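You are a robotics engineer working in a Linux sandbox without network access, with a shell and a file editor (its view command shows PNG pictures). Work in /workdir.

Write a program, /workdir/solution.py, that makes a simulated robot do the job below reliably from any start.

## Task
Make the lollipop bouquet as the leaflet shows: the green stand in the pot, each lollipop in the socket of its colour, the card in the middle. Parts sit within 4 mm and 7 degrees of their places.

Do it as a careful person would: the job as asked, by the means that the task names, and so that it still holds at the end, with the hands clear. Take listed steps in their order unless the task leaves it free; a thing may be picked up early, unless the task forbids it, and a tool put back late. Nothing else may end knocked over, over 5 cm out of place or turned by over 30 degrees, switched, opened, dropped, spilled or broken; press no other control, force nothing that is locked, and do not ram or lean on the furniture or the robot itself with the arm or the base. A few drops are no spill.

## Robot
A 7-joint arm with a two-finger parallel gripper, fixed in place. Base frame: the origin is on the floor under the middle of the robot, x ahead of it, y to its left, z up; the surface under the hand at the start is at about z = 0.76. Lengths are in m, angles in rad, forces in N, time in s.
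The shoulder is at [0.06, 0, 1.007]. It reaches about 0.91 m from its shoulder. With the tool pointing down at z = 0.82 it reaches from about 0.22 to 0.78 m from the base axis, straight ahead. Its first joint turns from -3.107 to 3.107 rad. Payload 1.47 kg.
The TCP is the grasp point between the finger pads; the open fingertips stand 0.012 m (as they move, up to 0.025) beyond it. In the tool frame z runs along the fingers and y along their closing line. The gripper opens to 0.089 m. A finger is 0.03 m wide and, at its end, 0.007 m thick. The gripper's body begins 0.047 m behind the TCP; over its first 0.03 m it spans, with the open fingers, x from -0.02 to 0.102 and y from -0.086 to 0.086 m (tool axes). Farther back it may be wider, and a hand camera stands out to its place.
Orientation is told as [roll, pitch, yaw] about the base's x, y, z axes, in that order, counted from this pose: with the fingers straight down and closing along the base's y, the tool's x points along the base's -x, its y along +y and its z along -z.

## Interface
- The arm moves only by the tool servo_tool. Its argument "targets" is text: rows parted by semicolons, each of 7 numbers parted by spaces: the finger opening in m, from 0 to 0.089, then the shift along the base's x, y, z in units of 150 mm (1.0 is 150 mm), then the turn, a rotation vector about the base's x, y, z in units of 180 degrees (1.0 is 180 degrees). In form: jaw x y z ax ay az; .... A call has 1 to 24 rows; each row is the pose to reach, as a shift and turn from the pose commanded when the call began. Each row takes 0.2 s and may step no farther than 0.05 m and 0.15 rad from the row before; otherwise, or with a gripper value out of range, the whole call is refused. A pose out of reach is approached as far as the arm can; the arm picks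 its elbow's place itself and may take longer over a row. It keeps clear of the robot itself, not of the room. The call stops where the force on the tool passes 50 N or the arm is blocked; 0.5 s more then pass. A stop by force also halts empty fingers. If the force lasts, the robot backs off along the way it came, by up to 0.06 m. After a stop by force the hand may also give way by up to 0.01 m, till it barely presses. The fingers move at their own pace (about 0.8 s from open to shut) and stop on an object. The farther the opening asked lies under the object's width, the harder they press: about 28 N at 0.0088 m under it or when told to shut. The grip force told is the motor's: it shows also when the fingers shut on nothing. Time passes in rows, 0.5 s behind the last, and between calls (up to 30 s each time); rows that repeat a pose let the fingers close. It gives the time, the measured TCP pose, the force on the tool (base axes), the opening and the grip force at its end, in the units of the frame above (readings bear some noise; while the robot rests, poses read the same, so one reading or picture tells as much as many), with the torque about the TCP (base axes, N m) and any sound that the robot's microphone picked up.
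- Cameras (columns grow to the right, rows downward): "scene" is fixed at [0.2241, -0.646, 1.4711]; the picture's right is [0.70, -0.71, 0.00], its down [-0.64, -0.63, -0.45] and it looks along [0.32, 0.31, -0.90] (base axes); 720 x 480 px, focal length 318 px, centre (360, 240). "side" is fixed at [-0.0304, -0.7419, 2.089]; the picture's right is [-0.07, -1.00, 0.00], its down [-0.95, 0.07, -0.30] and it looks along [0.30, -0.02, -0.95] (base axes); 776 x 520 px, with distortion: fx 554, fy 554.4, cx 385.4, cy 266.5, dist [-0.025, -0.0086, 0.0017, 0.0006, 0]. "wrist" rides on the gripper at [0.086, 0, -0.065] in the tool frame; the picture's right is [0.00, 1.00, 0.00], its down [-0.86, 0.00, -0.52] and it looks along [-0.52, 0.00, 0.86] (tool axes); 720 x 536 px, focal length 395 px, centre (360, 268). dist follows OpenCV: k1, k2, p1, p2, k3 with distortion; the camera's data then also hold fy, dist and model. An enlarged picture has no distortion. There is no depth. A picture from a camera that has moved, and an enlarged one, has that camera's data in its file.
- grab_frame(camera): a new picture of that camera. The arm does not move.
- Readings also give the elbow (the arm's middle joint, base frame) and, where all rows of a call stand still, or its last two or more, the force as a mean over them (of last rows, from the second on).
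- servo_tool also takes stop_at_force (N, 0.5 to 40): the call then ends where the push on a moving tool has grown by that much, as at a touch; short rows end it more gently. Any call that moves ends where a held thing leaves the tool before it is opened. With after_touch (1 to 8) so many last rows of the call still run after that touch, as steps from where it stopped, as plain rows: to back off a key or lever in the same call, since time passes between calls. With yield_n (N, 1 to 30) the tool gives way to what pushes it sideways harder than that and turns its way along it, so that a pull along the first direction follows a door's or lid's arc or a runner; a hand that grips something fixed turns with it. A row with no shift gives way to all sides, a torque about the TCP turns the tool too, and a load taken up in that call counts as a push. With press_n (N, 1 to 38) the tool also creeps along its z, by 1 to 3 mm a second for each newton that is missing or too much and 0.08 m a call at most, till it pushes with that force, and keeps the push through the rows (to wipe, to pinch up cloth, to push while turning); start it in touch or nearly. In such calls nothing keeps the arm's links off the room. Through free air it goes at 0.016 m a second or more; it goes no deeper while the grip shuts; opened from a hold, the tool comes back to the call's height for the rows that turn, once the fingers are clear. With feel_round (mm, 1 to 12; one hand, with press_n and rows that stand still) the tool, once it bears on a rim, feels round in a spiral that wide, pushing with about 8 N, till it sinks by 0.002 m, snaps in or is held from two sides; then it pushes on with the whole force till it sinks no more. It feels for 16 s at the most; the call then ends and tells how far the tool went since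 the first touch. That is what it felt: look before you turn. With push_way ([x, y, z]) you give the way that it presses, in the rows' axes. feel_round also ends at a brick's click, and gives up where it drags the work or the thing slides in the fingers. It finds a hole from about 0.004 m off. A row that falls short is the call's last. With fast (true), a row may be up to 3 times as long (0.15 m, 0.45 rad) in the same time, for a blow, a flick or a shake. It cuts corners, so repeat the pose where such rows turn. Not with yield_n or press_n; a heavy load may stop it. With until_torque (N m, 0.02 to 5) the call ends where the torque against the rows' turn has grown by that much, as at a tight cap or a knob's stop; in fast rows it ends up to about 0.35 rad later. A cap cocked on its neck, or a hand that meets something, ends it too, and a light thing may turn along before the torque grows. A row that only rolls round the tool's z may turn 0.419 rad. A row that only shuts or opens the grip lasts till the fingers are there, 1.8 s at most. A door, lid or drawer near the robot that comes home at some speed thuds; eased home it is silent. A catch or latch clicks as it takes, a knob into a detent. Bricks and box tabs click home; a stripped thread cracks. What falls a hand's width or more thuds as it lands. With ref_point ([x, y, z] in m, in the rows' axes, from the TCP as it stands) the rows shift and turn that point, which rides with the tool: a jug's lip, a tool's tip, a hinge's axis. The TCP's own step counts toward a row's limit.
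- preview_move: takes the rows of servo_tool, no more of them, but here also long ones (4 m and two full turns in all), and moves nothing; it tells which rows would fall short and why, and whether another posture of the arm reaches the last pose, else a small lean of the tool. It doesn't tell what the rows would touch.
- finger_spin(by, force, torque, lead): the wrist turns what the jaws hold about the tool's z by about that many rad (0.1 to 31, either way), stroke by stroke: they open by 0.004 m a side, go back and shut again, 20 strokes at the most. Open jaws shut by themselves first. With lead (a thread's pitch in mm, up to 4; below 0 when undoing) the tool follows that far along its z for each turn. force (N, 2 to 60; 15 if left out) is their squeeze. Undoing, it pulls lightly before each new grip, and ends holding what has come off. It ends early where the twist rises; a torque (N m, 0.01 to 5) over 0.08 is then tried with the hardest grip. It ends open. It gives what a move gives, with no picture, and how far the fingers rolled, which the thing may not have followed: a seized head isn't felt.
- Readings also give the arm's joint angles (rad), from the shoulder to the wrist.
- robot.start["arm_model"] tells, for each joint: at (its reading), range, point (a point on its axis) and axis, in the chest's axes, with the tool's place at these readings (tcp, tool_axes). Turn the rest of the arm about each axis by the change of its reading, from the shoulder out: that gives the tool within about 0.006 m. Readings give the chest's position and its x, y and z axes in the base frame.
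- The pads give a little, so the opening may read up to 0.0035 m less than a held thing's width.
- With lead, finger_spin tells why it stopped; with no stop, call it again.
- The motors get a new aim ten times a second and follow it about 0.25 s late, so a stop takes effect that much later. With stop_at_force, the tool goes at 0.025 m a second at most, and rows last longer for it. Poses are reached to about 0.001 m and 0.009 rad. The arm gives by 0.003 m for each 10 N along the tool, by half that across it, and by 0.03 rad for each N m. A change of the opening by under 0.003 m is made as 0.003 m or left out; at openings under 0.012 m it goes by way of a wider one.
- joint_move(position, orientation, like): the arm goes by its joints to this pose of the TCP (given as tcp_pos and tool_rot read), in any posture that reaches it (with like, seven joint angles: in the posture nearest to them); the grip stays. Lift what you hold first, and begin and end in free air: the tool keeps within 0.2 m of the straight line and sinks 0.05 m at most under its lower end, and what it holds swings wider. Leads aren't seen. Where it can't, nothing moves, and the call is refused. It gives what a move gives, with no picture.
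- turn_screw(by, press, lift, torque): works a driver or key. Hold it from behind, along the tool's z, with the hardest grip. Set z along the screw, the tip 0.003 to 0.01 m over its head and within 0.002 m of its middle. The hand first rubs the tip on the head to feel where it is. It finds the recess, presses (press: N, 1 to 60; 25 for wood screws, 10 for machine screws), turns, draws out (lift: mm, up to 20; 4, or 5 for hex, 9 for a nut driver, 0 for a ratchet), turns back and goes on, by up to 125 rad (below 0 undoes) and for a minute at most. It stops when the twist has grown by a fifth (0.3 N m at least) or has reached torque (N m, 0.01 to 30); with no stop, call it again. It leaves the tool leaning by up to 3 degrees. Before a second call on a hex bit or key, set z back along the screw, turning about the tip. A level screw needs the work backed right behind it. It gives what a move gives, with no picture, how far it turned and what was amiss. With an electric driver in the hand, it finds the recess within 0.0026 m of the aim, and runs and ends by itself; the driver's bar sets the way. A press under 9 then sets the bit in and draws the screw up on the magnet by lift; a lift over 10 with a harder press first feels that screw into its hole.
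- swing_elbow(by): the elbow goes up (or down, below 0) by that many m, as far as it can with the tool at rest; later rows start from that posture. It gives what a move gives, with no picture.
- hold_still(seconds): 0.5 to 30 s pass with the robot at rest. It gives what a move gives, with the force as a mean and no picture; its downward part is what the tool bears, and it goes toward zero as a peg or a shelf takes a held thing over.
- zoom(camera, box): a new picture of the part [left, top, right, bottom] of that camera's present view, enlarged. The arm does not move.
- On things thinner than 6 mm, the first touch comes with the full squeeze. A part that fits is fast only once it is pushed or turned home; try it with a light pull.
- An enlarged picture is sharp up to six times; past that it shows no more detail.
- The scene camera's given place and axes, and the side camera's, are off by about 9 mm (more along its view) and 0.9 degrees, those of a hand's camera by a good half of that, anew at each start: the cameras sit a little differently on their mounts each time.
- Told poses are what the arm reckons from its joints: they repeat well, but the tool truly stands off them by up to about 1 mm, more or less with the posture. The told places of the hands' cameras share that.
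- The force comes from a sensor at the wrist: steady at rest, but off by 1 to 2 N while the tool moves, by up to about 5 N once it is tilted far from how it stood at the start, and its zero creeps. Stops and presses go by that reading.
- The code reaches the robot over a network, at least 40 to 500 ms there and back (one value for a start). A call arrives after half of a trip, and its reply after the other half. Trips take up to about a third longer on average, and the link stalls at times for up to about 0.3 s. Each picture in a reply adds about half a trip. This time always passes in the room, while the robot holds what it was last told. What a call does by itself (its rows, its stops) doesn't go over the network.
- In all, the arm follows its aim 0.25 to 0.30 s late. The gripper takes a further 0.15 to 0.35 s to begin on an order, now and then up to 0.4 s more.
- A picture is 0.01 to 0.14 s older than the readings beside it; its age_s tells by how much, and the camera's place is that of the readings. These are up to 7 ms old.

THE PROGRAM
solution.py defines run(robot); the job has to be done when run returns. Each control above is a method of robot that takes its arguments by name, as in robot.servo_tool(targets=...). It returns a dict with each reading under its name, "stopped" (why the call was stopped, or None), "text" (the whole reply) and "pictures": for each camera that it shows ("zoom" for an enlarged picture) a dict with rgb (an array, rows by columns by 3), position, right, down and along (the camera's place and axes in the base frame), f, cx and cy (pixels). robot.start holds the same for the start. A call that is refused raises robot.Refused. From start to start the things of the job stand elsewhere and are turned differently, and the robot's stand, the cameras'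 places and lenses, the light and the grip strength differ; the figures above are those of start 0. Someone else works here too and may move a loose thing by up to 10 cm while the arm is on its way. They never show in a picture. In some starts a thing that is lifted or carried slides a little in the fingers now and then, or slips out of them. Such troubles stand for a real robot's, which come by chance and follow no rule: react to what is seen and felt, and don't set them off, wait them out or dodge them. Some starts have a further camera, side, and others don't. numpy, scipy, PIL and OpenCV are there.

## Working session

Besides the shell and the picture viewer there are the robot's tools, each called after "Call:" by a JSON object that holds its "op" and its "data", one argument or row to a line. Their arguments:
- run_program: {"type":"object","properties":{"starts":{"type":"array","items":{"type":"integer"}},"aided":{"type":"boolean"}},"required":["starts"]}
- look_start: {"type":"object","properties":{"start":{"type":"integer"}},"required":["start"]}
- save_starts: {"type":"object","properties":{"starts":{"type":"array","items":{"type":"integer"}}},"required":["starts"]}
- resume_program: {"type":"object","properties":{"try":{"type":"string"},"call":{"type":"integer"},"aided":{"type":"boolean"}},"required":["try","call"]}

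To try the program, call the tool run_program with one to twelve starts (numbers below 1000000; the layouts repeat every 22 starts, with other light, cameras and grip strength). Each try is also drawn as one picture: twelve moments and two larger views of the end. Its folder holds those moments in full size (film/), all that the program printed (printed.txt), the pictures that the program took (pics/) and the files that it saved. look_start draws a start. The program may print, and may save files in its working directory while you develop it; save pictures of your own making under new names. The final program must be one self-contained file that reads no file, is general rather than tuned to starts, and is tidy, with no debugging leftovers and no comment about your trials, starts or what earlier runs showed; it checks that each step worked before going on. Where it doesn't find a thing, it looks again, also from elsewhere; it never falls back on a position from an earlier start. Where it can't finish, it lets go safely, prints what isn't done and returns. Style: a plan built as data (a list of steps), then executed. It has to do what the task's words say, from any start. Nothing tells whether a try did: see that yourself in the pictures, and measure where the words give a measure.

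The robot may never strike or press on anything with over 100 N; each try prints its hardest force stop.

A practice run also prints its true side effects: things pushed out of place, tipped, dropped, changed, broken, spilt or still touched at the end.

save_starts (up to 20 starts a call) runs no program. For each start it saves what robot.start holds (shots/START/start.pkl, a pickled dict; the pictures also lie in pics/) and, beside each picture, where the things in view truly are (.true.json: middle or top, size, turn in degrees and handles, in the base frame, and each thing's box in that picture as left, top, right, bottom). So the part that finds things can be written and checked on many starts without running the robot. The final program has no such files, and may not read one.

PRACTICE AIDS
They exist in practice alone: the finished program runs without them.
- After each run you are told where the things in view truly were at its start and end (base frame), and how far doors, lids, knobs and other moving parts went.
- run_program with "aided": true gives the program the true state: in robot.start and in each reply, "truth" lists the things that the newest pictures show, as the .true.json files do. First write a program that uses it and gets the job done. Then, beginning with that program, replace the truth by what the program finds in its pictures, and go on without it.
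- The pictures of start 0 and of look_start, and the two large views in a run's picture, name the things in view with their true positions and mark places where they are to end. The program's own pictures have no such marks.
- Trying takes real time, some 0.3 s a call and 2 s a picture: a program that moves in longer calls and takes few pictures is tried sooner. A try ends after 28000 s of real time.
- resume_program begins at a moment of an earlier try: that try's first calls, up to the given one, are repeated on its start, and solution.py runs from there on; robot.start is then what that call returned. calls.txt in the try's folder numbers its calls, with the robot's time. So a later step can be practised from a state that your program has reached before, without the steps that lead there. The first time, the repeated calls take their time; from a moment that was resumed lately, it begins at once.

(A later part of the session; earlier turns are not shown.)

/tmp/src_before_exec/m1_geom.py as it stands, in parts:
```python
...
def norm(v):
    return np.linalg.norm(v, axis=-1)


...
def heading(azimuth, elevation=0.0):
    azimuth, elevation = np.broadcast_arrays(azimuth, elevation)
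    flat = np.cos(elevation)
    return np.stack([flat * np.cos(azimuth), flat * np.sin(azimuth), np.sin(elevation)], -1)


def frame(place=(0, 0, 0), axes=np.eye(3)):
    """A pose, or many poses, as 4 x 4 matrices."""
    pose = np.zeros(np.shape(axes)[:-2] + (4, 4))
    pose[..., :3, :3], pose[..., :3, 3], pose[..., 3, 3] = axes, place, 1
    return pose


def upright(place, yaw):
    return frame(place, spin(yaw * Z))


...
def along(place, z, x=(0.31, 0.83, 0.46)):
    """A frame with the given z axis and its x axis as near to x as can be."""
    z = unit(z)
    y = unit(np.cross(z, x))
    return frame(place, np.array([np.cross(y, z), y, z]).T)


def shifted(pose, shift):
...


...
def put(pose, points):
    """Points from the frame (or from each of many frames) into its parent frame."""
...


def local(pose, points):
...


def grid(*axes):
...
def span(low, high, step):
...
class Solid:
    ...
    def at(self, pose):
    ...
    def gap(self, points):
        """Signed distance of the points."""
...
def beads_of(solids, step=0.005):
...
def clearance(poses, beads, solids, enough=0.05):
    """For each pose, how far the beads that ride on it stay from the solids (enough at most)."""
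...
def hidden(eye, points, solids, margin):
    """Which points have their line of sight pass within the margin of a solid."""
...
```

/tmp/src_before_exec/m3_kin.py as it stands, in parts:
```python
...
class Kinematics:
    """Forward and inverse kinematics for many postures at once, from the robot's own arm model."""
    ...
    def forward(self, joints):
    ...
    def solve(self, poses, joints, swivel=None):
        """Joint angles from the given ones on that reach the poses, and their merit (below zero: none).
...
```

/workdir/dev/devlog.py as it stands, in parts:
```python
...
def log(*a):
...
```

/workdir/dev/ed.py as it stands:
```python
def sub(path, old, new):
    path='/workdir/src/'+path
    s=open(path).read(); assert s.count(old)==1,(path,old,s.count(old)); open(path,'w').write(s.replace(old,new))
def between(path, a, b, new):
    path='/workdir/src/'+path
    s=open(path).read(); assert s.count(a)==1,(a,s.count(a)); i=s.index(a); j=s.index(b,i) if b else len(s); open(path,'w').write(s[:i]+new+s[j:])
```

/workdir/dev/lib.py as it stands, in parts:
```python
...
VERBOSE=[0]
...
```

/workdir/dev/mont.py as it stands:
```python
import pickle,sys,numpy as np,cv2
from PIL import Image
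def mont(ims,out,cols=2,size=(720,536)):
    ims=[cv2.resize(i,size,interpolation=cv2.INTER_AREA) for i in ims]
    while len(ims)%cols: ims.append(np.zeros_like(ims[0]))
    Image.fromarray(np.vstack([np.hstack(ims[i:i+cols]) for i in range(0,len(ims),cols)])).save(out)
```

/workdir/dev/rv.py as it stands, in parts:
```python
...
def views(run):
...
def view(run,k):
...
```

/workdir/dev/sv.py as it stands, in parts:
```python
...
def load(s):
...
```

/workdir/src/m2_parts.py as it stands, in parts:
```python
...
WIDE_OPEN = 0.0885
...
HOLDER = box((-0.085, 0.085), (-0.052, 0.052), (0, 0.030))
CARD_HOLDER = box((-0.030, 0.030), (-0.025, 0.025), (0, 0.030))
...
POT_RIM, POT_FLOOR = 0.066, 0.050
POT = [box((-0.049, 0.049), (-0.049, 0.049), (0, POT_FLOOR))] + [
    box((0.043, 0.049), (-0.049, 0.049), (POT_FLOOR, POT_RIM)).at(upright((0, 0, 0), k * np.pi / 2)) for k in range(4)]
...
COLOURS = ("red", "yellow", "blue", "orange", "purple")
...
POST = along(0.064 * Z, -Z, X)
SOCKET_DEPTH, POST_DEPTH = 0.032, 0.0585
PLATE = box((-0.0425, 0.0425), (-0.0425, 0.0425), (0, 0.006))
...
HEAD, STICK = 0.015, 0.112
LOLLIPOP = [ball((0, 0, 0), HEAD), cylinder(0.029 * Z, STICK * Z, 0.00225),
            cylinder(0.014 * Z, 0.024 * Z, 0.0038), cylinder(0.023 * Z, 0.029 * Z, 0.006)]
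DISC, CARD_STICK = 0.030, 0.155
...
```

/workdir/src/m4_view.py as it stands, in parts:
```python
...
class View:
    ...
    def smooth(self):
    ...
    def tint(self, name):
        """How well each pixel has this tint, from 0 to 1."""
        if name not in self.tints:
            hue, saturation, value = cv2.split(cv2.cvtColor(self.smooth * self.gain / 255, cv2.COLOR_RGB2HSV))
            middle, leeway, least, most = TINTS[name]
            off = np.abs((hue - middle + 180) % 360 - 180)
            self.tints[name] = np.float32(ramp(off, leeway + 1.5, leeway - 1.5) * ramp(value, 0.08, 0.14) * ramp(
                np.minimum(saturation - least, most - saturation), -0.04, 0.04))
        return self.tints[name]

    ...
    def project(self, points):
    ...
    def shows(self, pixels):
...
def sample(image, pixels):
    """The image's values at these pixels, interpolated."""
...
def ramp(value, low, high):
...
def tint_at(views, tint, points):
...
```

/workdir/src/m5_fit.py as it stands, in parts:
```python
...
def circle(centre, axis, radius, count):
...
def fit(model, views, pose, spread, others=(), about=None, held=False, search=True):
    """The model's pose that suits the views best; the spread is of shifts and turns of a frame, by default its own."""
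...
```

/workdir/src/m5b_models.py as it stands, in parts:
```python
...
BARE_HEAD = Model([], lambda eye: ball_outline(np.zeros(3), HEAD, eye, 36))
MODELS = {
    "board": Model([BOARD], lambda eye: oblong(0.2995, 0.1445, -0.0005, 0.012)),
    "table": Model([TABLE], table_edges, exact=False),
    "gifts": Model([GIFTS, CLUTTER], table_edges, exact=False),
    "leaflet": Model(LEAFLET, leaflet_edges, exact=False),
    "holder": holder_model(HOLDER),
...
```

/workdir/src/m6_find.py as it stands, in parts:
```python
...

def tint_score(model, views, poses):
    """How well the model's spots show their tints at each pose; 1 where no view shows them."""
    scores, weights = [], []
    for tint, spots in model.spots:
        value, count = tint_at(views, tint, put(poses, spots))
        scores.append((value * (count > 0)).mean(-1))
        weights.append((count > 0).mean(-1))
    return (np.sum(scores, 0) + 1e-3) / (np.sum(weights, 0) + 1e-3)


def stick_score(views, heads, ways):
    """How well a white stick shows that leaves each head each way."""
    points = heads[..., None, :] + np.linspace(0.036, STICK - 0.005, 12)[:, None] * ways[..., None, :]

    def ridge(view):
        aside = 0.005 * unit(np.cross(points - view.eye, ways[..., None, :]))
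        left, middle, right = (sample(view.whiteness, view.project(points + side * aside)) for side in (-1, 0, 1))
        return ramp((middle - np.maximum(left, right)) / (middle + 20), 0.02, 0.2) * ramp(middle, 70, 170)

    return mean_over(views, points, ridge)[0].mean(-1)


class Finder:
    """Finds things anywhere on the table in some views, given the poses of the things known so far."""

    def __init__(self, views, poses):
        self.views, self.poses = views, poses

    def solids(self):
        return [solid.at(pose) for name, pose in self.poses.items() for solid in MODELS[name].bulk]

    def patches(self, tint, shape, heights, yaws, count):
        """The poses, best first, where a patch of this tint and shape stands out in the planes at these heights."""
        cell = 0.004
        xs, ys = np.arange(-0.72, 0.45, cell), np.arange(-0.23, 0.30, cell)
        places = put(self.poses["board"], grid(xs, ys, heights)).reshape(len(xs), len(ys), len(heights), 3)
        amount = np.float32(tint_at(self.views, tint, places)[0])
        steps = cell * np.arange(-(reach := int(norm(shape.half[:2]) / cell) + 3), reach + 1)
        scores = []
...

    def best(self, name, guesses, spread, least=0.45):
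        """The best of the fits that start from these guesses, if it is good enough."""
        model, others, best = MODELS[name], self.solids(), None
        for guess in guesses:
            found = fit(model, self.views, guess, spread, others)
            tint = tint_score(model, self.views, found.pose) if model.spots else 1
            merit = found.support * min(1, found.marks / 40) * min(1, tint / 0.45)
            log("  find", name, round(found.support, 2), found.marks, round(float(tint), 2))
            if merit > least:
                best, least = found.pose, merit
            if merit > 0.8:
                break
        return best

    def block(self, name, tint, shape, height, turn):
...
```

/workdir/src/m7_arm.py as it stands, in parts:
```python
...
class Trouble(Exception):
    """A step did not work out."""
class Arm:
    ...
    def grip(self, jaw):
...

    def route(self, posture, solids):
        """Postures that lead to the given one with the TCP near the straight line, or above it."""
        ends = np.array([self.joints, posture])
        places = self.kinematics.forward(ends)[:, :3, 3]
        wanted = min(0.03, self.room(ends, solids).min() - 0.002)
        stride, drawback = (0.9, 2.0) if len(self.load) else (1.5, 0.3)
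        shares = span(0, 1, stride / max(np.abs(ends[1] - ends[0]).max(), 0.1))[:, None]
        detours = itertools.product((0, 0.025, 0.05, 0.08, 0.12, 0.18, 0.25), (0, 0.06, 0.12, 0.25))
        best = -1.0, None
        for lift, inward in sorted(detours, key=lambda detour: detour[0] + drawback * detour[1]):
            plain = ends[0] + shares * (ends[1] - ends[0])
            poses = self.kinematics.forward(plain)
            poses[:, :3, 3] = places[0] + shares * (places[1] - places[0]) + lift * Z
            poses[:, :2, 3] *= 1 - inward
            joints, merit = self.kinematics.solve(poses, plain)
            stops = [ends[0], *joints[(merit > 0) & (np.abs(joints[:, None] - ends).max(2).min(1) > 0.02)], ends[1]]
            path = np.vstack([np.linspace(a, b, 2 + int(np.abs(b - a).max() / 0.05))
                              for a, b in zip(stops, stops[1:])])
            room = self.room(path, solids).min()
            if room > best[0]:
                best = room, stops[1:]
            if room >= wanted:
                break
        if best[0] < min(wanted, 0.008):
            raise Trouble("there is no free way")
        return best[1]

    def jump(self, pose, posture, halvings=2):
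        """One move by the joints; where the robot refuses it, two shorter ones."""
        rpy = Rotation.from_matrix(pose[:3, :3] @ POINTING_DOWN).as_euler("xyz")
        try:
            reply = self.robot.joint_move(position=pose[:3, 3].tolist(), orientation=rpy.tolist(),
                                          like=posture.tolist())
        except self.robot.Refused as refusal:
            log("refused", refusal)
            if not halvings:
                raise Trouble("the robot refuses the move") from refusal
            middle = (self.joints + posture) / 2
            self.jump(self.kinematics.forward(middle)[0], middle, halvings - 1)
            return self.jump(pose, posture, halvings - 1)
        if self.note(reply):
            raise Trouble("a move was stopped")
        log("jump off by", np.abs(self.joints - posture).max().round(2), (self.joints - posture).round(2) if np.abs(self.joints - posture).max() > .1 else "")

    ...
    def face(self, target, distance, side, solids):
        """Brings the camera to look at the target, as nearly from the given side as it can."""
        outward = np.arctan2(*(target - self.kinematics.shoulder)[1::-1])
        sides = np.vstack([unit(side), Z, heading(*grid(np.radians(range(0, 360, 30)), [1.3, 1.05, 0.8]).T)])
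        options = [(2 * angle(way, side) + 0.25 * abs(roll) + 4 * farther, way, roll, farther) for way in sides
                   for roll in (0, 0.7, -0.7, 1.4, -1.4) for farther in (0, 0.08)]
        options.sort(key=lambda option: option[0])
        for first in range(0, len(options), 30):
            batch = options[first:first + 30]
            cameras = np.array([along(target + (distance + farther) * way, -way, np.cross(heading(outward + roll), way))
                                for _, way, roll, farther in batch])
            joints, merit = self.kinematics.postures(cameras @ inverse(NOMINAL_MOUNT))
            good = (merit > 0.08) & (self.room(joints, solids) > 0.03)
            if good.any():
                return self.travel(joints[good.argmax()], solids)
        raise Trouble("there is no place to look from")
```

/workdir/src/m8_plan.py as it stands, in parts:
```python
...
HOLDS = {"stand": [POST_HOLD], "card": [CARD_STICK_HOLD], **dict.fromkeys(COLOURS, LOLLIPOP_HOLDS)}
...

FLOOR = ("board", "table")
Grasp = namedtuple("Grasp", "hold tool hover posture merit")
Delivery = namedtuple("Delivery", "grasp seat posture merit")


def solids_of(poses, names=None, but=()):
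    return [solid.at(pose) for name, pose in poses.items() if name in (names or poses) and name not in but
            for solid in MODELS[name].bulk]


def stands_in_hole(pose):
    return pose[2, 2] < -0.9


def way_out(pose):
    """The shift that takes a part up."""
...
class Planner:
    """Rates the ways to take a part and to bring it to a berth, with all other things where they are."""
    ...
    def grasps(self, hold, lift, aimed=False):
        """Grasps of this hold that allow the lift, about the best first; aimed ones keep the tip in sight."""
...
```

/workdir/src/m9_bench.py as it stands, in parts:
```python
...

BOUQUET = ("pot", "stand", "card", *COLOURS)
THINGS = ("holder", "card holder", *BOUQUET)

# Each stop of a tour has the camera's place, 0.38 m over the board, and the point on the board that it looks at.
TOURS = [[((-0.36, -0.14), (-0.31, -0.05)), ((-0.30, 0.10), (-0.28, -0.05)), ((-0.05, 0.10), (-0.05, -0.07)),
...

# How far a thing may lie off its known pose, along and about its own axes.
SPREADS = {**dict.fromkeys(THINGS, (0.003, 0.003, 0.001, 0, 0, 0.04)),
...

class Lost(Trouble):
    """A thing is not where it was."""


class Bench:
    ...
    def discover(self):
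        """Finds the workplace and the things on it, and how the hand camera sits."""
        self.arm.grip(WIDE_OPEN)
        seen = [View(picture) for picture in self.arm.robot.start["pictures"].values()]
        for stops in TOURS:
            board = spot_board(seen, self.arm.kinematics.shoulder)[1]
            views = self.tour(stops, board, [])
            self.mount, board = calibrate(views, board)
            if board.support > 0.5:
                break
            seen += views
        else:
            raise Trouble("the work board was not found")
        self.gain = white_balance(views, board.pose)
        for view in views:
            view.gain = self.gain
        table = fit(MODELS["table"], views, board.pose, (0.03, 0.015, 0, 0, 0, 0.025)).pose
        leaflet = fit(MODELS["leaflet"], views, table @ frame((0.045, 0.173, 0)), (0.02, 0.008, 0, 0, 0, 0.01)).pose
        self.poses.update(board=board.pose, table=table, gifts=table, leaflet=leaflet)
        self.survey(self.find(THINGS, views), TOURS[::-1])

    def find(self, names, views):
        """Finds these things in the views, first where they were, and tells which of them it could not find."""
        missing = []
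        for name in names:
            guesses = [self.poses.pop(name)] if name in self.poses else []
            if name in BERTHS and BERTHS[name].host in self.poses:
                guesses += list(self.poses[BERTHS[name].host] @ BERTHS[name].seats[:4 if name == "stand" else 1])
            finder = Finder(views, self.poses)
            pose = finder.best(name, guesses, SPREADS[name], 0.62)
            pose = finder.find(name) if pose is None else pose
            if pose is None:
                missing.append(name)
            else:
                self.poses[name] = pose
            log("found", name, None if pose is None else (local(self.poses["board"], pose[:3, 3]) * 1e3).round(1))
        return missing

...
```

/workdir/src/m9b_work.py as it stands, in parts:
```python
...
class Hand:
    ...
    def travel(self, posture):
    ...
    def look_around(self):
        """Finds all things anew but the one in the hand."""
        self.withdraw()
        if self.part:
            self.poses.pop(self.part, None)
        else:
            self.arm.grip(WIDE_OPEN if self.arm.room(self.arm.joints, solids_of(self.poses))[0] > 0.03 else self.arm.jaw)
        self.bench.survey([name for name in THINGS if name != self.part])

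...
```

```bash
cd /workdir && cat dev/lib.py dev/tfind.py dev/tplan.py; ls runs shots | head -80; cat runs/017*28*/printed.txt
```

```text
import glob,pickle,time,sys,os,json
sys.path.insert(0,'/workdir/dev')
from mont import mont
for _f in sorted(glob.glob('/workdir/src/m*.py')): exec(compile(open(_f).read(),_f,'exec'))
np.set_printoptions(precision=4,suppress=True,linewidth=170)
VERBOSE=[0]
def log(*a):
    if VERBOSE[0]: print(*a)
import sys; sys.path.insert(0,'/workdir/dev')
from sv import *
VERBOSE[0]=len(sys.argv)>1
W={}
for s in [int(a) for a in sys.argv[1:]] or range(12):
    d=prep(s)
    if not d: continue
    V=d['V']; B=d['B']; P={'board':B}; t=time.time(); out=[]
    f=fit(MODELS['table'],V,B,[.03,.015,0,0,0,.025]); P['table']=f.pose; L=inverse(B)@f.pose; out.append(f"table {(L[:2,3]*1e3).round()} {np.degrees(yaw_of(L)):.1f} {f.support:.2f}")
    f=fit(MODELS['leaflet'],V,P['table']@frame((.045,.173,0)),[.02,.008,0,0,0,.01]); P['leaflet']=f.pose; L=inverse(B)@f.pose; out.append(f"leaf {(L[:2,3]*1e3).round()} {np.degrees(yaw_of(L)):.1f} {f.support:.2f}")
    for n in ('holder','card holder','pot','stand','card',*COLOURS):
        p=Finder(V,P).find(n)
        if p is None: out.append(n+' MISSING'); continue
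        P[n]=p
        if n in COLOURS: e=norm(put(p,.0485*Z)-d['T'][n+' lollipop']['centre'])
        elif n in d['R']: e=norm((p-d['R'][n])[:3,3])+(n=='stand')*norm(turn_between(p[:3,:3],d['R'][n][:3,:3]))*.1
        elif n=='card': e=norm(put(p,.0625*Z)-d['T']['round greeting card']['centre']); out.append(str(np.degrees(turn_between((B@along((0,0,0),-Z,X))[:3,:3],p[:3,:3])).round(1)))
        else: e=norm(local(B,p[:3,3])-([-.19,0,0] if n=='holder' else [.241,.06,0]))
        out.append(f'{n[:3]} {e*1e3:.1f}')
    print(s,' | '.join(out),f'{time.time()-t:.1f}s'); W[s]=P
if len(sys.argv)==1: pickle.dump(W,open('/workdir/dev/worlds.pkl','wb'))
import sys; sys.path.insert(0,'/workdir/dev')
from lib import *
W=pickle.load(open('/workdir/dev/worlds.pkl','rb'))
def desc(g,pose):
    h=inverse(g.tool)@pose
    return f"h{g.hold.solid}/{g.hold.opening*1e3:.0f} phi{np.degrees(np.arctan2(h[0,2],h[2,2])):.0f} m{g.merit:.2f}"
def sim(s,P,kin,verbose=True):
    P=dict(P); P['gifts']=P['table']; out=[]; t0=time.time(); ok=True
    def do(name,berth,force=False):
        pl=Planner(kin,P,name)
        if pl.pinned_by() and not force: out.append(name+':pinned'); return False
        if berth is None: berth=pl.clearing()
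        d=pl.choose(berth)
        if d is None: out.append(f'{name}>{berth.host}:none'); return False
        g=d.grasp
        out.append(f'{name}>{berth.host} {desc(g,P[name])} d{d.merit-g.merit:.2f}'); P[name]=P[berth.host]@d.seat; return True
    b=BERTHS['stand']; k=np.argmax((P['pot']@b.seats)[:,:3,1]@P['board'][:3,1]); b=b._replace(seats=b.seats[k:k+1])
    if not do('stand',b):
        near=min(COLOURS,key=lambda c:clearance(P[c],beads_of(LOLLIPOP),solids_of(P,['stand','pot']))[0])
        ok&=do(near,None) and do('stand',b)
    todo=list(COLOURS)
    for rnd in range(4):
        for c in list(todo):
            if do(c,BERTHS[c],rnd>1) or (rnd and do(c,None,rnd>1) and do(c,BERTHS[c])): todo.remove(c)
    ok&=not todo
    ok&=do('card',BERTHS['card'])
    if verbose: print(s,ok,f'{time.time()-t0:.1f}s',' | '.join(out),flush=True)
    return ok,out
if __name__=='__main__':
  for s in [int(a) for a in sys.argv[1:]] or range(12):
    sim(s,W[s],Kinematics(pickle.load(open(f'/workdir/shots/{s}/start.pkl','rb'))))
runs:
002_start1
003_start0
004_start0
005_start0
006_start0
007_start0
008_start0
009_start0
009_start3
010_start0
010_start1
010_start10
010_start11
010_start2
010_start3
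010_start4
010_start5
010_start6
010_start7
010_start8
010_start9
011_start9
012_start0
013_start0
014_start0
015_start2
015_start4
016_start1
016_start3
016_start5
016_start6
017_start10
017_start11
017_start22
017_start28
017_start44
017_start7
017_start8
017_start9

shots:
0
1
10
11
2
3
4
5
6
7
8
9
Trouble with the blue lollipop in its socket: no grasp was found.
Trouble with the blue lollipop in its socket: no grasp was found.
Trouble with the blue lollipop in its socket: no grasp was found.
Trouble with the blue lollipop in its socket: no grasp was found.
Trouble with the blue lollipop in its socket: no grasp was found.
Trouble with the blue lollipop in its socket: no grasp was found.
Not done: the blue lollipop in its socket; the card in the middle; the card facing the red lollipop.
```

View /workdir/start0/pics/000_scene.png

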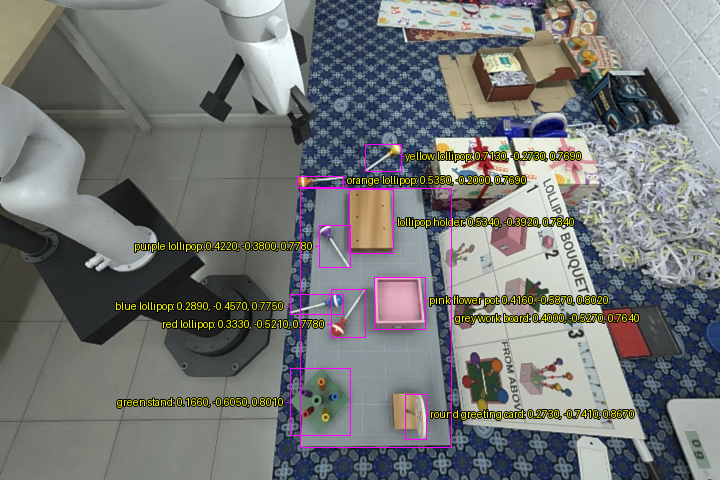

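```bash
cd /workdir && grep -n "found blue\|picture" runs/017_start28/log.txt | head -20; rm -f pics/a.png; python3 dev/rv.py 017_start28 0 1 2 5
```

```text
5:  picture 0
8:  picture 1
11:  picture 2
14:  picture 3
17:  picture 4
20:  picture 5
71:found blue [-149.1  -67.8   14.4]
87:  picture 6
91:  picture 7
96:  picture 8
101:  picture 9
110:  picture 10
116:  picture 11
124:  picture 12
132:  picture 13
145:  picture 14
149:  picture 15
154:  picture 16
159:  picture 17
168:  picture 18
```

View /workdir/pics/a.png

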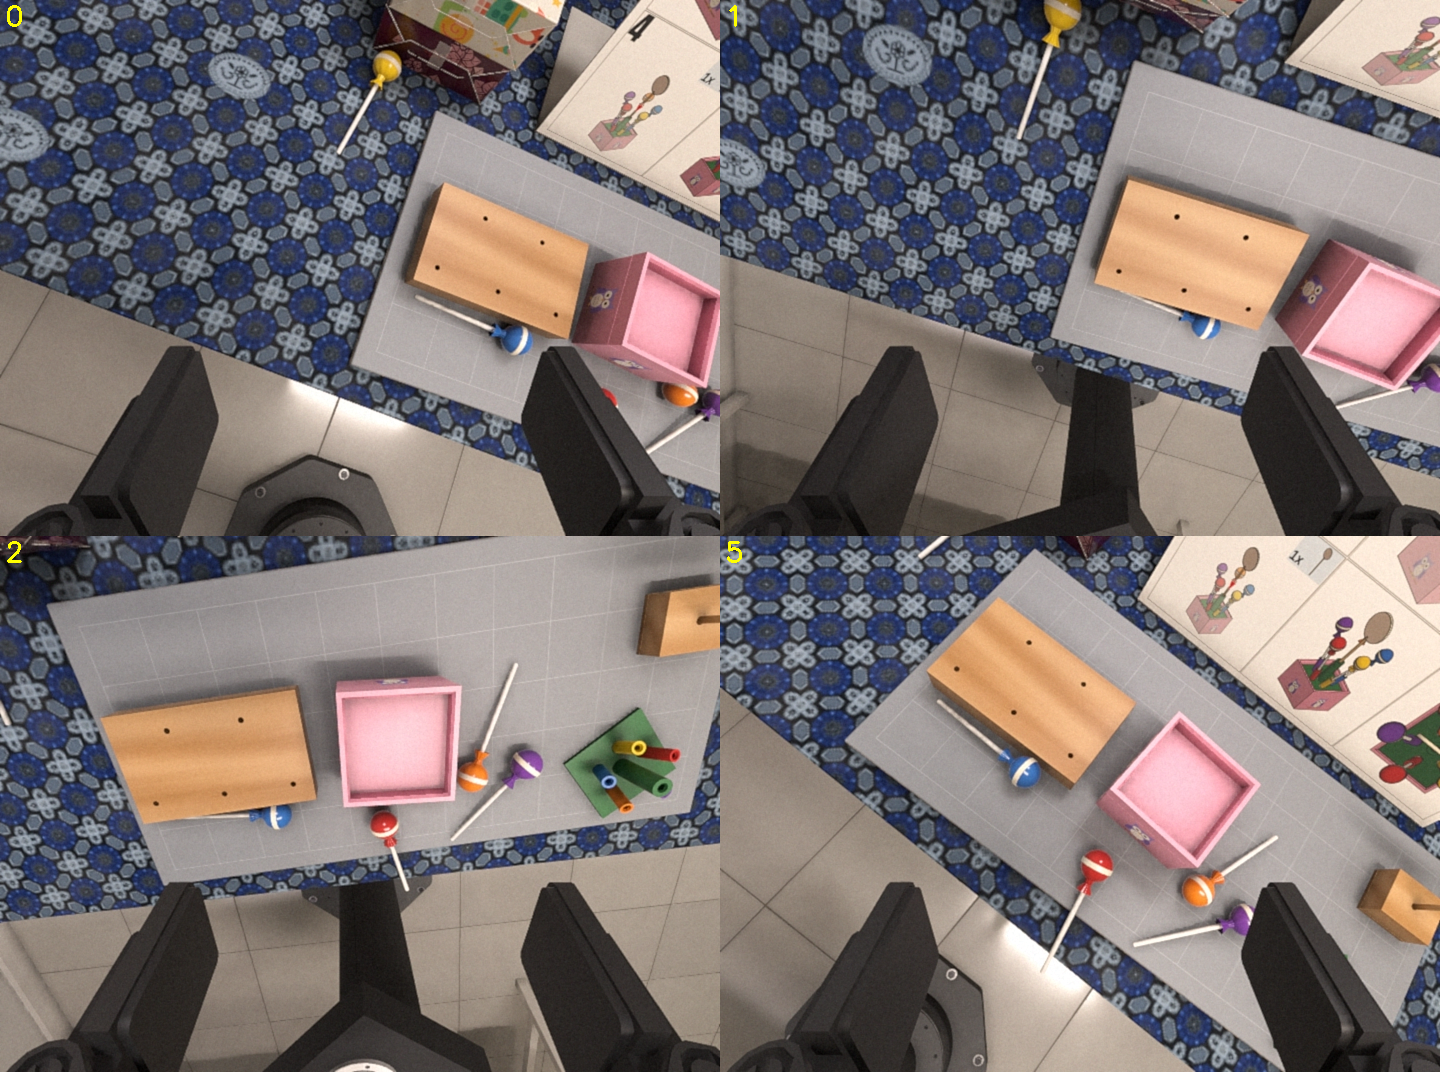

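```bash
cd /workdir && cat > dev/hsv.py <<'E'
import sys; sys.path.insert(0,'/workdir/dev')
from rv import *
import collections
D=collections.defaultdict(list)
for d in sorted(glob.glob('/workdir/runs/01[567]*')):
    run=d.split('/')[-1]; L,F=views(run); out=[]
    S=collections.defaultdict(list)
    for k in range(6,min(len(L),len(F)),3):
        v=view(run,k); hsv=cv2.cvtColor(v.smooth*v.gain/255,cv2.COLOR_RGB2HSV)
        for c in COLOURS:
            if c not in v.next or c not in v.poses or norm(v.next[c][:3,3]-v.poses[c][:3,3])>0.003: continue
            p=put(v.next[c],MODELS[c].spots[0][1]); u=v.project(p)
            if not v.shows(u).all() or hidden(v.eye,v.next[c][None,:3,3],solids_of(v.next,but=[c,*FLOOR]),0.01).any(): continue
            x=sample(hsv,u); raw=sample(v.smooth,u); S[c].append((*np.median(np.c_[(x[:,0]+40)%360-40,x[:,1:]],0),np.median(raw.max(1)),sample(v.tint(c),u).mean()))
    for c in COLOURS:
        if S[c]:
            a=np.array(S[c]); D[c].append(a); out.append(f"{c[:3]} h{np.percentile(a[:,0],10):.0f}-{np.percentile(a[:,0],90):.0f} s{np.percentile(a[:,1],10):.2f} t{np.percentile(a[:,4],10):.2f}")
    print(run[4:],v.gain.round(2),' | '.join(out))
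E
python3 dev/hsv.py
```

```text
start2 [1.04 0.94 0.95] red h2-7 s0.44 t0.52 | yel h46-50 s0.70 t0.67 | blu h215-217 s0.66 t0.79 | ora h26-30 s0.68 t0.74 | pur h269-271 s0.49 t0.69
start4 [1.15 1.09 1.12] red h1-2 s0.64 t0.79 | yel h45-49 s0.70 t0.61 | blu h215-217 s0.57 t0.66 | ora h25-29 s0.74 t0.66 | pur h269-269 s0.48 t0.60
start1 [1.02 1.04 1.07] red h1-2 s0.62 t0.79 | yel h45-48 s0.60 t0.59 | blu h215-219 s0.52 t0.46 | ora h25-30 s0.71 t0.62 | pur h271-272 s0.50 t0.74
start3 [0.96 0.97 1.02] red h1-2 s0.63 t0.66 | yel h45-48 s0.70 t0.64 | blu h214-216 s0.42 t0.46 | ora h23-31 s0.68 t0.60 | pur h271-272 s0.52 t0.80
start5 [0.95 0.93 0.88] red h1-1 s0.67 t0.74 | yel h48-52 s0.59 t0.57 | blu h213-215 s0.46 t0.56 | ora h26-29 s0.70 t0.62 | pur h268-271 s0.45 t0.63
start6 [0.94 0.98 1.05] red h1-2 s0.62 t0.71 | yel h47-101 s0.47 t0.37 | blu h215-218 s0.57 t0.66 | ora h26-29 s0.69 t0.59 | pur h268-270 s0.48 t0.69
start10 [1.03 1.08 1.12] red h1-2 s0.60 t0.68 | yel h46-49 s0.58 t0.55 | blu h215-217 s0.61 t0.80 | ora h23-28 s0.65 t0.58 | pur h266-271 s0.39 t0.52
start11 [0.89 0.93 0.98] red h1-3 s0.63 t0.69 | yel h46-50 s0.75 t0.82 | blu h214-216 s0.51 t0.51 | ora h24-29 s0.72 t0.90 | pur h271-274 s0.49 t0.83
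start22 [0.85 0.88 0.92] red h2-2 s0.61 t0.70 | yel h47-53 s0.52 t0.38 | blu h214-216 s0.57 t0.61 | ora h30-31 s0.82 t0.78 | pur h271-273 s0.50 t0.88
start28 [0.89 0.98 1.07] red h1-2 s0.60 t0.68 | yel h50-60 s0.61 t0.33 | blu h215-217 s0.63 t0.63 | ora h27-32 s0.55 t0.51 | pur h268-269 s0.52 t0.73
start44 [1.07 1.06 1.09] red h1-2 s0.67 t0.79 | yel h45-49 s0.54 t0.56 | blu h216-217 s0.57 t0.58 | ora h27-29 s0.48 t0.48 | pur h270-273 s0.46 t0.59
start7 [1.   1.03 1.06] red h2-3 s0.62 t0.65 | yel h46-48 s0.69 t0.72 | blu h215-216 s0.56 t0.62 | ora h27-28 s0.72 t0.58 | pur h271-273 s0.47 t0.63
start8 [0.91 0.96 1.03] red h1-5 s0.55 t0.57 | yel h46-50 s0.71 t0.69 | blu h215-218 s0.59 t0.53 | ora h26-30 s0.73 t0.65 | pur h270-271 s0.45 t0.59
start9 [1.02 1.05 1.09] red h1-46 s0.55 t0.47 | yel h49-51 s0.69 t0.66 | blu h214-215 s0.60 t0.56 | ora h28-30 s0.70 t0.56 | pur h268-269 s0.50 t0.60
```

```bash
cd /workdir && for r in 017_start22 017_start44; do echo $r; grep -n "find \|found \|picture\|guesses" runs/$r/log.txt | awk 'NR>0' | grep -B7 -A3 "found.*None" | head -40; done
```

```text
017_start22
609:found yellow [ 85.2  37.3 165.4]
610:  find blue 0.8 203 0.63
611:  find blue 0.8 204 0.62
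612:found blue [ 64.9 101.4 165. ]
613:  find orange 0.79 173 0.19
614:  find orange 0.79 175 0.18
615:  guesses [0.19, 0.19, 0.08, 0.07, 0.04, 0.04]
616:found orange None
617:  find purple 0.76 181 0.93
618:  find purple 0.75 182 0.94
619:found purple [-23.4  36.2 165.7]
--
625:  picture 77
628:  picture 78
631:  picture 79
636:  picture 80
639:  picture 81
640:  find orange 0.77 161 0.27
641:  guesses [0.2, 0.1, 0.1, 0.09, 0.08, 0.07]
642:found orange None
647:  picture 82
654:  picture 83
657:  picture 84
660:  picture 85
663:  picture 86
666:  picture 87
669:  picture 88
670:  find orange 0.76 89 0.21
671:  guesses [0.07, 0.06, 0.06, 0.06, 0.06, 0.04]
672:found orange None
691:  picture 89
694:  picture 90
697:  picture 91
--
724:  find yellow 0.73 227 0.61
725:found yellow [ 85.7  37.2 165.1]
726:  find blue 0.74 262 0.59
727:  find blue 0.73 265 0.63
728:found blue [ 64.9 101.3 164.6]
729:  find orange 0.77 158 0.21
017_start44
466:  find card 0.19 289 1.0
467:found card [243.8  63.4 159.1]
468:  find red 0.61 323 0.81
469:  find red 0.56 367 0.78
470:  guesses [0.28, 0.28, 0.08, 0.07, 0.07, 0.07]
471:  find red 0.35 105 0.55
472:  find red 0.32 70 0.59
473:found red None
474:  find yellow 0.79 392 0.89
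475:  find yellow 0.23 304 0.0
476:found yellow [ 140.5 -109.3   13.6]
--
483:found blue [  17.4 -118.7   14.5]
484:  find orange 0.67 243 0.66
485:  find orange 0.67 241 0.64
486:found orange [ -2.2 100.9 164.8]
487:  find purple 0.6 318 0.76
488:  find purple 0.6 322 0.77
489:  guesses [0.12, 0.11, 0.07, 0.06, 0.06, 0.06]
490:found purple None
495:  picture 54
502:  picture 55
505:  picture 56
--
511:  picture 58
514:  picture 59
517:  picture 60
518:  find red 0.67 195 0.84
519:found red [ 32.5  -2.9 164.4]
520:  find purple 0.6 249 0.89
521:  guesses [0.19, 0.17, 0.11, 0.1, 0.08, 0.08]
522:found purple None
541:  picture 61
544:  picture 62
547:  picture 63
--
746:found card [243.6  63.7 159.4]
747:  find red 0.63 273 0.82
748:  find red 0.62 272 0.82
749:found red [ 31.6  -3.3 164.5]
```

```bash
cd /workdir && rm -f pics/a.png && cat > dev/t1.py <<'E'
import sys; sys.path.insert(0,'/workdir/dev')
from rv import *
run='017_start22'; ims=[]
for k in (74,75,76,77,79,81,84,86):
    v=view(run,k); P=view(run,73).poses
    u=v.project(P['orange'][:3,3]); 
    if not v.shows(u): continue
    x,y=u.astype(int); crop=np.pad(v.rgb,((60,60),(60,60),(0,0)))[y:y+120,x:x+120]; t=np.pad(v.tint('orange'),60)[y:y+120,x:x+120]
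    ims+= [cv2.resize(np.vstack([crop,np.uint8(np.dstack([t]*3)*255)]),(180,360))]
    hsv=cv2.cvtColor(v.smooth*v.gain/255,cv2.COLOR_RGB2HSV); p=v.project(put(P['orange'],MODELS['orange'].spots[0][1]))
    print(k,np.median(sample(hsv,p),0),np.median(sample(v.smooth,p),0))
Image.fromarray(np.hstack(ims)).save('pics/a.png')
E
python3 dev/t1.py
```

```text
74 [41.2968  0.1346  0.6208] [186.8202 166.3603 145.6684]
75 [37.3374  0.6454  0.8454] [254.3982 185.264   82.9276]
81 [35.3864  0.5842  0.8018] [241.2695 180.5219  81.9227]
```

View /workdir/pics/a.png

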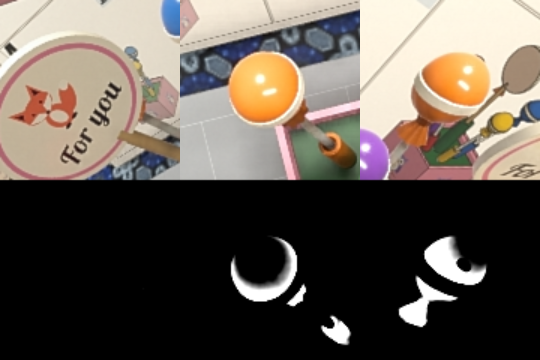

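```bash
cd /workdir && cat > dev/e1.py <<'E'
import sys; sys.path.insert(0,'/workdir/dev')
from ed import *
sub('m4_view.py','''            off = np.abs((hue - middle + 180) % 360 - 180)
''','''            glare = ramp(self.smooth.max(-1), 232, 252) * (leeway < 15)
            off = np.abs((hue - middle + 180) % 360 - 180) - 5 * glare
            saturation += 0.1 * glare
''')
between('m6_find.py','def tint_score','def stick_score','''def tint_score(model, views, poses):
    """How well those of the model's spots that are in view show their tints, at each pose."""
    scores, weights = [], []
    for tint, spots in model.spots:
        value, count = tint_at(views, tint, put(poses, spots))
        scores.append(value.mean(-1))
        weights.append((count > 0).mean(-1))
    return np.sum(scores, 0) / np.maximum(np.sum(weights, 0), 0.3 * len(weights))


''')
between('m6_find.py','    def best(self',None,'''    def block(self, tint, shape, height, turn):
        for top in self.patches(tint, shape, [height], np.arange(0, turn, np.pi / 16), 3):
            yield shifted(top, -height * Z), (0.005, 0.005, 0.001, 0, 0, 0.1)

    def stand(self):
        for top in self.patches("green", PLATE, [0.006, 0.030, 0.056], [0, 0.4, 0.8, 1.2], 3):
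            shifts = grid(*[span(-0.016, 0.016, 0.004)] * 2, [-0.006])
            poses = np.array([upright(top[:3, 3] + shift, yaw) for shift in shifts for yaw in span(0, 6.2, 0.1)])
            yield poses[tint_score(MODELS["stand"], self.views, poses).argmax()], (0.004, 0.004, 0.005, 0.03, 0.03, 0.08)

    def card(self):
        places = []
        if "card holder" in self.poses:
            top = self.poses["card holder"] @ along((0, 0, CARD_STICK + 0.005), -Z, X)
            places.append(top @ upright((0, 0, 0), np.pi * (top[:3, 1] @ self.poses["board"][:3, 1] > 0)))
        if "stand" in self.poses:
            places += [self.poses["stand"] @ POST @ frame((depth - CARD_STICK) * Z) for depth in (POST_DEPTH, 0.035)]
        for yaw, place in itertools.product((0, 0.5, -0.5, 1, -1, 1.5), places):
            yield place @ upright((0, 0, 0), yaw), (0.003, 0.003, 0.004, 0.02, 0.02, 0.15)

    def lollipop(self, colour):
        ways = heading(*grid(span(0, 6.25, 0.03), span(-1.4, 0.9, 0.07)).T)
        heights = [0.006, 0.015, 0.027, 0.045, 0.065, 0.085, 0.11, 0.135, 0.16]
        guesses = []
        for top in self.patches(colour, LOLLIPOP[0], heights, [0], 4):
            head = fit(BARE_HEAD, self.views, top, [0.003, 0.003, 0.007, 0, 0, 0], self.others).pose[:3, 3]
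            some = ways[(head + STICK * ways - self.poses["board"][:3, 3])[:, 2] > -0.045]
            score = stick_score(self.views, head, some) + 0.4 * tint_at(self.views, colour, head + 0.024 * some)[0]
            for _ in range(2):
                way = some[score.argmax()]
                guess = along(head, way, Z)
                guesses.append((score.max() * tint_score(MODELS[colour], self.views, guess), guess))
                score[some @ way > 0.94] = 0
        log("  guesses", sorted([round(float(g[0]), 2) for g in guesses])[::-1])
        for score, guess in sorted(guesses, key=lambda guess: -guess[0])[:3]:
            if score > 0.15:
                yield guess, (0.005, 0.003, 0.003, 0.04, 0.07, 0)

    def find(self, name, likely):
        """The thing's pose, or None. Fits start at the likely poses, then wherever the views suggest it."""
        search = {"holder": self.block("wood", HOLDER, 0.030, np.pi),
                  "card holder": self.block("wood", CARD_HOLDER, 0.030, np.pi),
                  "pot": self.block("pink", POT[0], POT_RIM, np.pi / 2),
                  "stand": self.stand(), "card": self.card()}.get(name, self.lollipop(name))
        model, best, least = MODELS[name], None, 0.45
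        for guess, spread in itertools.chain(((pose, SPREADS[name]) for pose in likely), search):
            found = fit(model, self.views, guess, spread, self.others)
            tint = max(tint_score(model, [view], found.pose) for view in self.views) if model.spots else 1
            merit = found.support * min(1, found.marks / 40) * min(1, tint / 0.5)
            log("  find", name, round(found.support, 2), found.marks, round(float(tint), 2))
            if merit > least:
                best, least = found.pose, merit
            if merit > 0.75:
                break
        return best
''')
sub('m6_find.py','''    """Finds things anywhere on the table in some views, given the poses of the things known so far."""

    def __init__(self, views, poses):
        self.views, self.poses = views, poses

    def solids(self):
        return [solid.at(pose) for name, pose in self.poses.items() for solid in MODELS[name].bulk]
''','''    """Finds a thing anywhere on the table in some views, given the poses of the other things known so far.

    Its searches yield rough poses, each with its spread."""

    def __init__(self, views, poses):
        self.views, self.poses, self.others = views, poses, solids_of(poses)
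''')
sub('m8_plan.py','''FLOOR = ("board", "table")
''','')
sub('m8_plan.py','''def solids_of(poses, names=None, but=()):
    return [solid.at(pose) for name, pose in poses.items() if name in (names or poses) and name not in but
            for solid in MODELS[name].bulk]


''','')
sub('m9_bench.py','''BOUQUET = ("pot", "stand", "card", *COLOURS)
THINGS = ("holder", "card holder", *BOUQUET)

''','')
between('m9_bench.py','# How far a thing may lie off','class Lost','\n')
open('/workdir/src/m5b_models.py','a').write('''
FLOOR = ("board", "table")
BOUQUET = ("pot", "stand", "card", *COLOURS)
THINGS = ("holder", "card holder", *BOUQUET)

# How far a thing may lie off its known pose, along and about its own axes.
SPREADS = {**dict.fromkeys(THINGS, (0.003, 0.003, 0.001, 0, 0, 0.04)),
           "stand": (0.003, 0.003, 0.001, 0.004, 0.004, 0.04), "card": (0.002, 0.002, 0.001, 0.015, 0.015, 0.06),
           **dict.fromkeys(COLOURS, (0.0012, 0.003, 0.003, 0.04, 0.015, 0))}


def solids_of(poses, names=None, but=()):
    return [solid.at(pose) for name, pose in poses.items() if name in (names or poses) and name not in but
            for solid in MODELS[name].bulk]
''')
sub('m9_bench.py','''            finder = Finder(views, self.poses)
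            pose = finder.best(name, guesses, SPREADS[name], 0.62)
            pose = finder.find(name) if pose is None else pose
''','''            pose = Finder(views, self.poses).find(name, guesses)
''')
between('m7_arm.py','    def route','    def jump','''    def route(self, posture, solids):
        """Postures that lead to the given one with the TCP near the straight line, or above it.

        The way may be tight at its ends; away from them it is to be wide."""
        ends = np.array([self.joints, posture])
        places, tight = self.kinematics.forward(ends)[:, :3, 3], self.room(ends, solids) - 0.003
        stride, drawback = (0.7, 2.0) if len(self.load) else (1.2, 0.3)
        shares = span(0, 1, stride / max(np.abs(ends[1] - ends[0]).max(), 0.1))[:, None]
        detours = itertools.product((0, 0.025, 0.05, 0.08, 0.12, 0.18, 0.25), (0, 0.06, 0.12, 0.25))
        best = -np.inf, None
        for lift, inward in sorted(detours, key=lambda detour: detour[0] + drawback * detour[1]):
            plain = ends[0] + shares * (ends[1] - ends[0])
            poses = self.kinematics.forward(plain)
            poses[:, :3, 3] = places[0] + shares * (places[1] - places[0]) + lift * Z
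            poses[:, :2, 3] *= 1 - inward
            joints, merit = self.kinematics.solve(poses, plain)
            stops = [ends[0], *joints[(merit > 0) & (np.abs(joints[:, None] - ends).max(2).min(1) > 0.02)], ends[1]]
            path = np.vstack([np.linspace(a, b, 2 + int(np.abs(b - a).max() / 0.04)) for a, b in zip(stops, stops[1:])])
            room = self.room(path, solids)
            wanted = np.minimum((tight + 0.08 * np.abs(path[:, None] - ends).max(2)).min(1), 0.04)
            spare = (room - wanted).min()
            if spare > best[0] and room.min() > min(tight.min(), 0.008):
                best = spare, stops[1:]
            if spare >= 0:
                break
        log("route", round(best[0] * 1e3), (tight * 1e3).round(), lift, inward, len(best[1] or ()))
        if best[1] is None:
            raise Trouble("there is no free way")
        return best[1]

''')
sub('m7_arm.py','''            if good.any():
                return self.travel(joints[good.argmax()], solids)
''','''            if good.any():
                self.travel(joints[good.argmax()], solids)
                if not len(self.load) and self.jaw < WIDE_OPEN:
                    self.grip(WIDE_OPEN)
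                return
''')
sub('m9b_work.py','''        if self.part:
            self.poses.pop(self.part, None)
        else:
            self.arm.grip(WIDE_OPEN if self.arm.room(self.arm.joints, solids_of(self.poses))[0] > 0.03 else self.arm.jaw)
''','''        self.poses.pop(self.part, None)
''')
sub('m9_bench.py','''        self.arm.grip(WIDE_OPEN)
''','')
E
python3 dev/e1.py && grep -n "jaw" src/m7_arm.py | head -3; cat > dev/t2.py <<'E'
import sys; sys.path.insert(0,'/workdir/dev')
from rv import *
VERBOSE[0]=1
for run,ks,k0,names in (('017_start22',(74,75,76),73,['orange']),('017_start22',range(77,82),73,['orange']),('017_start44',range(48,54),47,['red','purple'])):
    V=[view(run,k) for k in ks]; P=dict(view(run,k0).poses)
    for n in names:
        t=time.time(); g=P.pop(n); p=Finder(V,P).find(n,[g]); print(n,p is not None and norm(p[:3,3]-g[:3,3]),time.time()-t)
        t=time.time(); p=Finder(V,P).find(n,[]); print(' global',n,p is not None and norm(p[:3,3]-g[:3,3]),time.time()-t); P[n]=g
E
python3 dev/t2.py
```

```text
19:        self.jaw = min(self.width, WIDE_OPEN)
33:        rows = [[self.jaw, *(pose[:3, 3] - self.pose[:3, 3]) / 0.15,
51:    def grip(self, jaw):
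  find orange 0.82 100 0.67
orange 0.0023797606143795393 0.25716066360473633
  guesses [0.18, 0.18, 0.09, 0.09, 0.07, 0.07, 0.07, 0.06]
  find orange 0.54 108 0.6
  find orange 0.55 91 0.6
 global orange 0.025194014748729336 1.0259332656860352
  find orange 0.77 160 0.79
orange 0.0021816706750041152 0.35314512252807617
  guesses [0.33, 0.3, 0.28, 0.26, 0.25, 0.22, 0.21, 0.18]
  find orange 0.38 91 0.5
  find orange 0.29 76 0.61
  find orange 0.29 44 0.77
 global orange False 1.1367862224578857
  find red 0.61 323 0.9
  guesses [0.48, 0.4, 0.28, 0.27, 0.1, 0.08, 0.07, 0.07]
  find red 0.43 285 0.94
  find red 0.45 383 0.99
  find red 0.37 72 0.68
red 0.003648254828824588 1.9026820659637451
  guesses [0.48, 0.4, 0.28, 0.27, 0.1, 0.08, 0.07, 0.07]
  find red 0.43 285 0.94
  find red 0.45 383 0.99
  find red 0.37 72 0.68
 global red 0.003556600503006855 1.3976752758026123
  find purple 0.64 292 1.0
  guesses [0.49, 0.4, 0.1, 0.09, 0.09, 0.08, 0.05, 0.04]
  find purple 0.45 279 1.0
  find purple 0.64 296 1.0
purple 0.003119752294544984 1.7301926612854004
  guesses [0.49, 0.4, 0.1, 0.09, 0.09, 0.08, 0.05, 0.04]
  find purple 0.45 279 1.0
  find purple 0.64 296 1.0
 global purple 0.003159157704709376 1.363166093826294
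```

```bash
cd /workdir && cat > dev/gen.py <<'E'
import sys; sys.path.insert(0,'/workdir/dev')
from lib import *
W=pickle.load(open('/workdir/dev/worlds.pkl','rb'))
for P in W.values(): P['gifts']=P['table']
LB=beads_of(LOLLIPOP,0.003)
def rest(P,xy,az):
    fl=solids_of(P,FLOOR); zs=np.arange(0.79,0.77,-0.0002)
    g=np.min([s.gap(np.c_[np.tile(xy,(len(zs),1)),zs]) for s in fl],0)-0.015
    if g.min()>0: return None
    z=zs[(g<0).argmax()]+0.0002
    els=np.arange(0.1,-0.3,-0.004); poses=np.array([along((*xy,z),heading(az,e),Z) for e in els])
    c=clearance(poses,LB[1:],fl); return poses[max((c<0).argmax()-1,0)]
rng=np.random.default_rng(1); C=[]
while len(C)<400:
    s=int(rng.integers(12)); P=dict(W[s]); c=COLOURS[rng.integers(5)]; P.pop(c); B=P['board']
    oth={n:solids_of(P,[n]) for n in P if n not in FLOOR}; O=sum(oth.values(),[])
    tip=put(B,[rng.uniform(-.42,.3),rng.uniform(-.15,.15),0])[:2]; az=rng.uniform(0,6.28); d=rng.choice([-1,1])*0.006
    azs=az+d*np.arange(150); heads=tip-0.111*heading(azs)[:,:2]
    p0=rest(P,heads[0],az)
    if p0 is None or clearance(p0,LB,O)[0]<0.002: continue
    poses=np.array([along((*h,p0[2,3]),heading(a,np.arcsin(p0[2,2])),Z) for h,a in zip(heads,azs)])
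    hit=clearance(poses,LB,O)<0.0002
    if not hit.any(): continue
    k=hit.argmax()-1; p=rest(P,heads[k],azs[k])
    if p is None or clearance(p,LB,O)[0]<-0.001: continue
    L=local(B,p[:3,3])
    if L[1]<-0.17 or L[0]>0.36 or L[0]<-0.46: continue
    wall=min(oth,key=lambda n:clearance(p,LB,oth[n])[0]); P[c]=p; C.append((s,c,wall if wall not in COLOURS else 'lolli',P))
pickle.dump(C,open('/workdir/dev/cases.pkl','wb'))
import collections; print(collections.Counter(c[2] for c in C))
E
python3 dev/gen.py; cat > dev/tcov.py <<'E'
import sys; sys.path.insert(0,'/workdir/dev')
from lib import *
import collections
C=pickle.load(open('/workdir/dev/cases.pkl','rb'))
K={s:Kinematics(pickle.load(open(f'/workdir/shots/{s}/start.pkl','rb'))) for s in range(12)}
if __name__=='__main__':
    R=collections.defaultdict(collections.Counter); bad=[]; t=time.time()
    for i,(s,c,wall,P) in enumerate(C):
        pl=Planner(K[s],P,c); r='none'
        for h,hold in enumerate(HOLDS[c]):
            if next(pl.grasps(hold,way_out(pl.pose)),None): r=h; break
        R[wall][r]+=1
        if r=='none': bad.append(i)
    for w in R: print(w,dict(R[w]))
    print(len(bad),time.time()-t); pickle.dump(bad,open('/workdir/dev/bad.pkl','wb'))
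E
python3 dev/tcov.py
```

```text
Counter({'lolli': 100, 'holder': 99, 'pot': 63, 'card holder': 53, 'stand': 46, 'gifts': 30, 'leaflet': 9})
card holder {1: 13, 0: 11, 'none': 16, 2: 13}
stand {0: 37, 1: 9}
pot {0: 19, 2: 8, 1: 33, 'none': 3}
holder {1: 68, 0: 28, 'none': 1, 2: 2}
lolli {0: 73, 1: 23, 2: 4}
gifts {'none': 13, 1: 3, 2: 14}
leaflet {'none': 4, 0: 2, 1: 2, 2: 1}
37 325.79046416282654
```

```bash
cd /workdir && rm -f pics/a.png && cat > dev/topv.py <<'E'
import sys; sys.path.insert(0,'/workdir/dev')
from lib import *
from PIL import Image
def top(P,c,extra=(),n=200,sc=600,txt=''):
    B=P['board']; m=local(B,P[c][:3,3]); im=np.full((n,n,3),255,np.uint8)
    px=lambda p:((local(B,p)-m)[:,:2]*[sc,-sc]+n/2)
    def dr(b,col):
        for u,r in zip(px(b[:,:3]),b[:,3]): cv2.circle(im,(int(u[0]),int(u[1])),max(int(r*sc),0),col,-1)
    for name,col in [('table',(170,190,230)),('board',(215,215,215)),('gifts',(120,60,120)),('leaflet',(230,220,150)),('holder',(200,140,60)),('card holder',(200,140,60)),('pot',(250,150,200)),('stand',(0,140,0))]:
        for s in solids_of(P,[name]):
            if s.kind=='box': cv2.fillConvexPoly(im,cv2.convexHull(px(put(s.pose,grid(*[(-1,1)]*3)*s.half)).astype(np.int32)),col)
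    for name in ('card',*COLOURS):
        dr(beads_of(solids_of(P,[name]),.003),(255,0,0) if name==c else (90,90,90))
    for b,col in extra: dr(b,col)
    cv2.putText(im,txt,(3,14),0,.5,(0,0,0),1); im[-1]=im[:,-1]=0
    return im
def sheet(ims,cols=7):
    ims=ims+[ims[0]*0+255]*(-len(ims)%cols); Image.fromarray(np.vstack([np.hstack(ims[i:i+cols]) for i in range(0,len(ims),cols)])).save('/workdir/pics/a.png')
if __name__=='__main__':
    C=pickle.load(open('/workdir/dev/cases.pkl','rb')); bad=pickle.load(open('/workdir/dev/bad.pkl','rb'))
    sheet([top(C[i][3],C[i][1],n=170,sc=520,txt=f'{i} L{C[i][0]}') for i in bad],8)
E
python3 dev/topv.py
```

```text
(no output)
```

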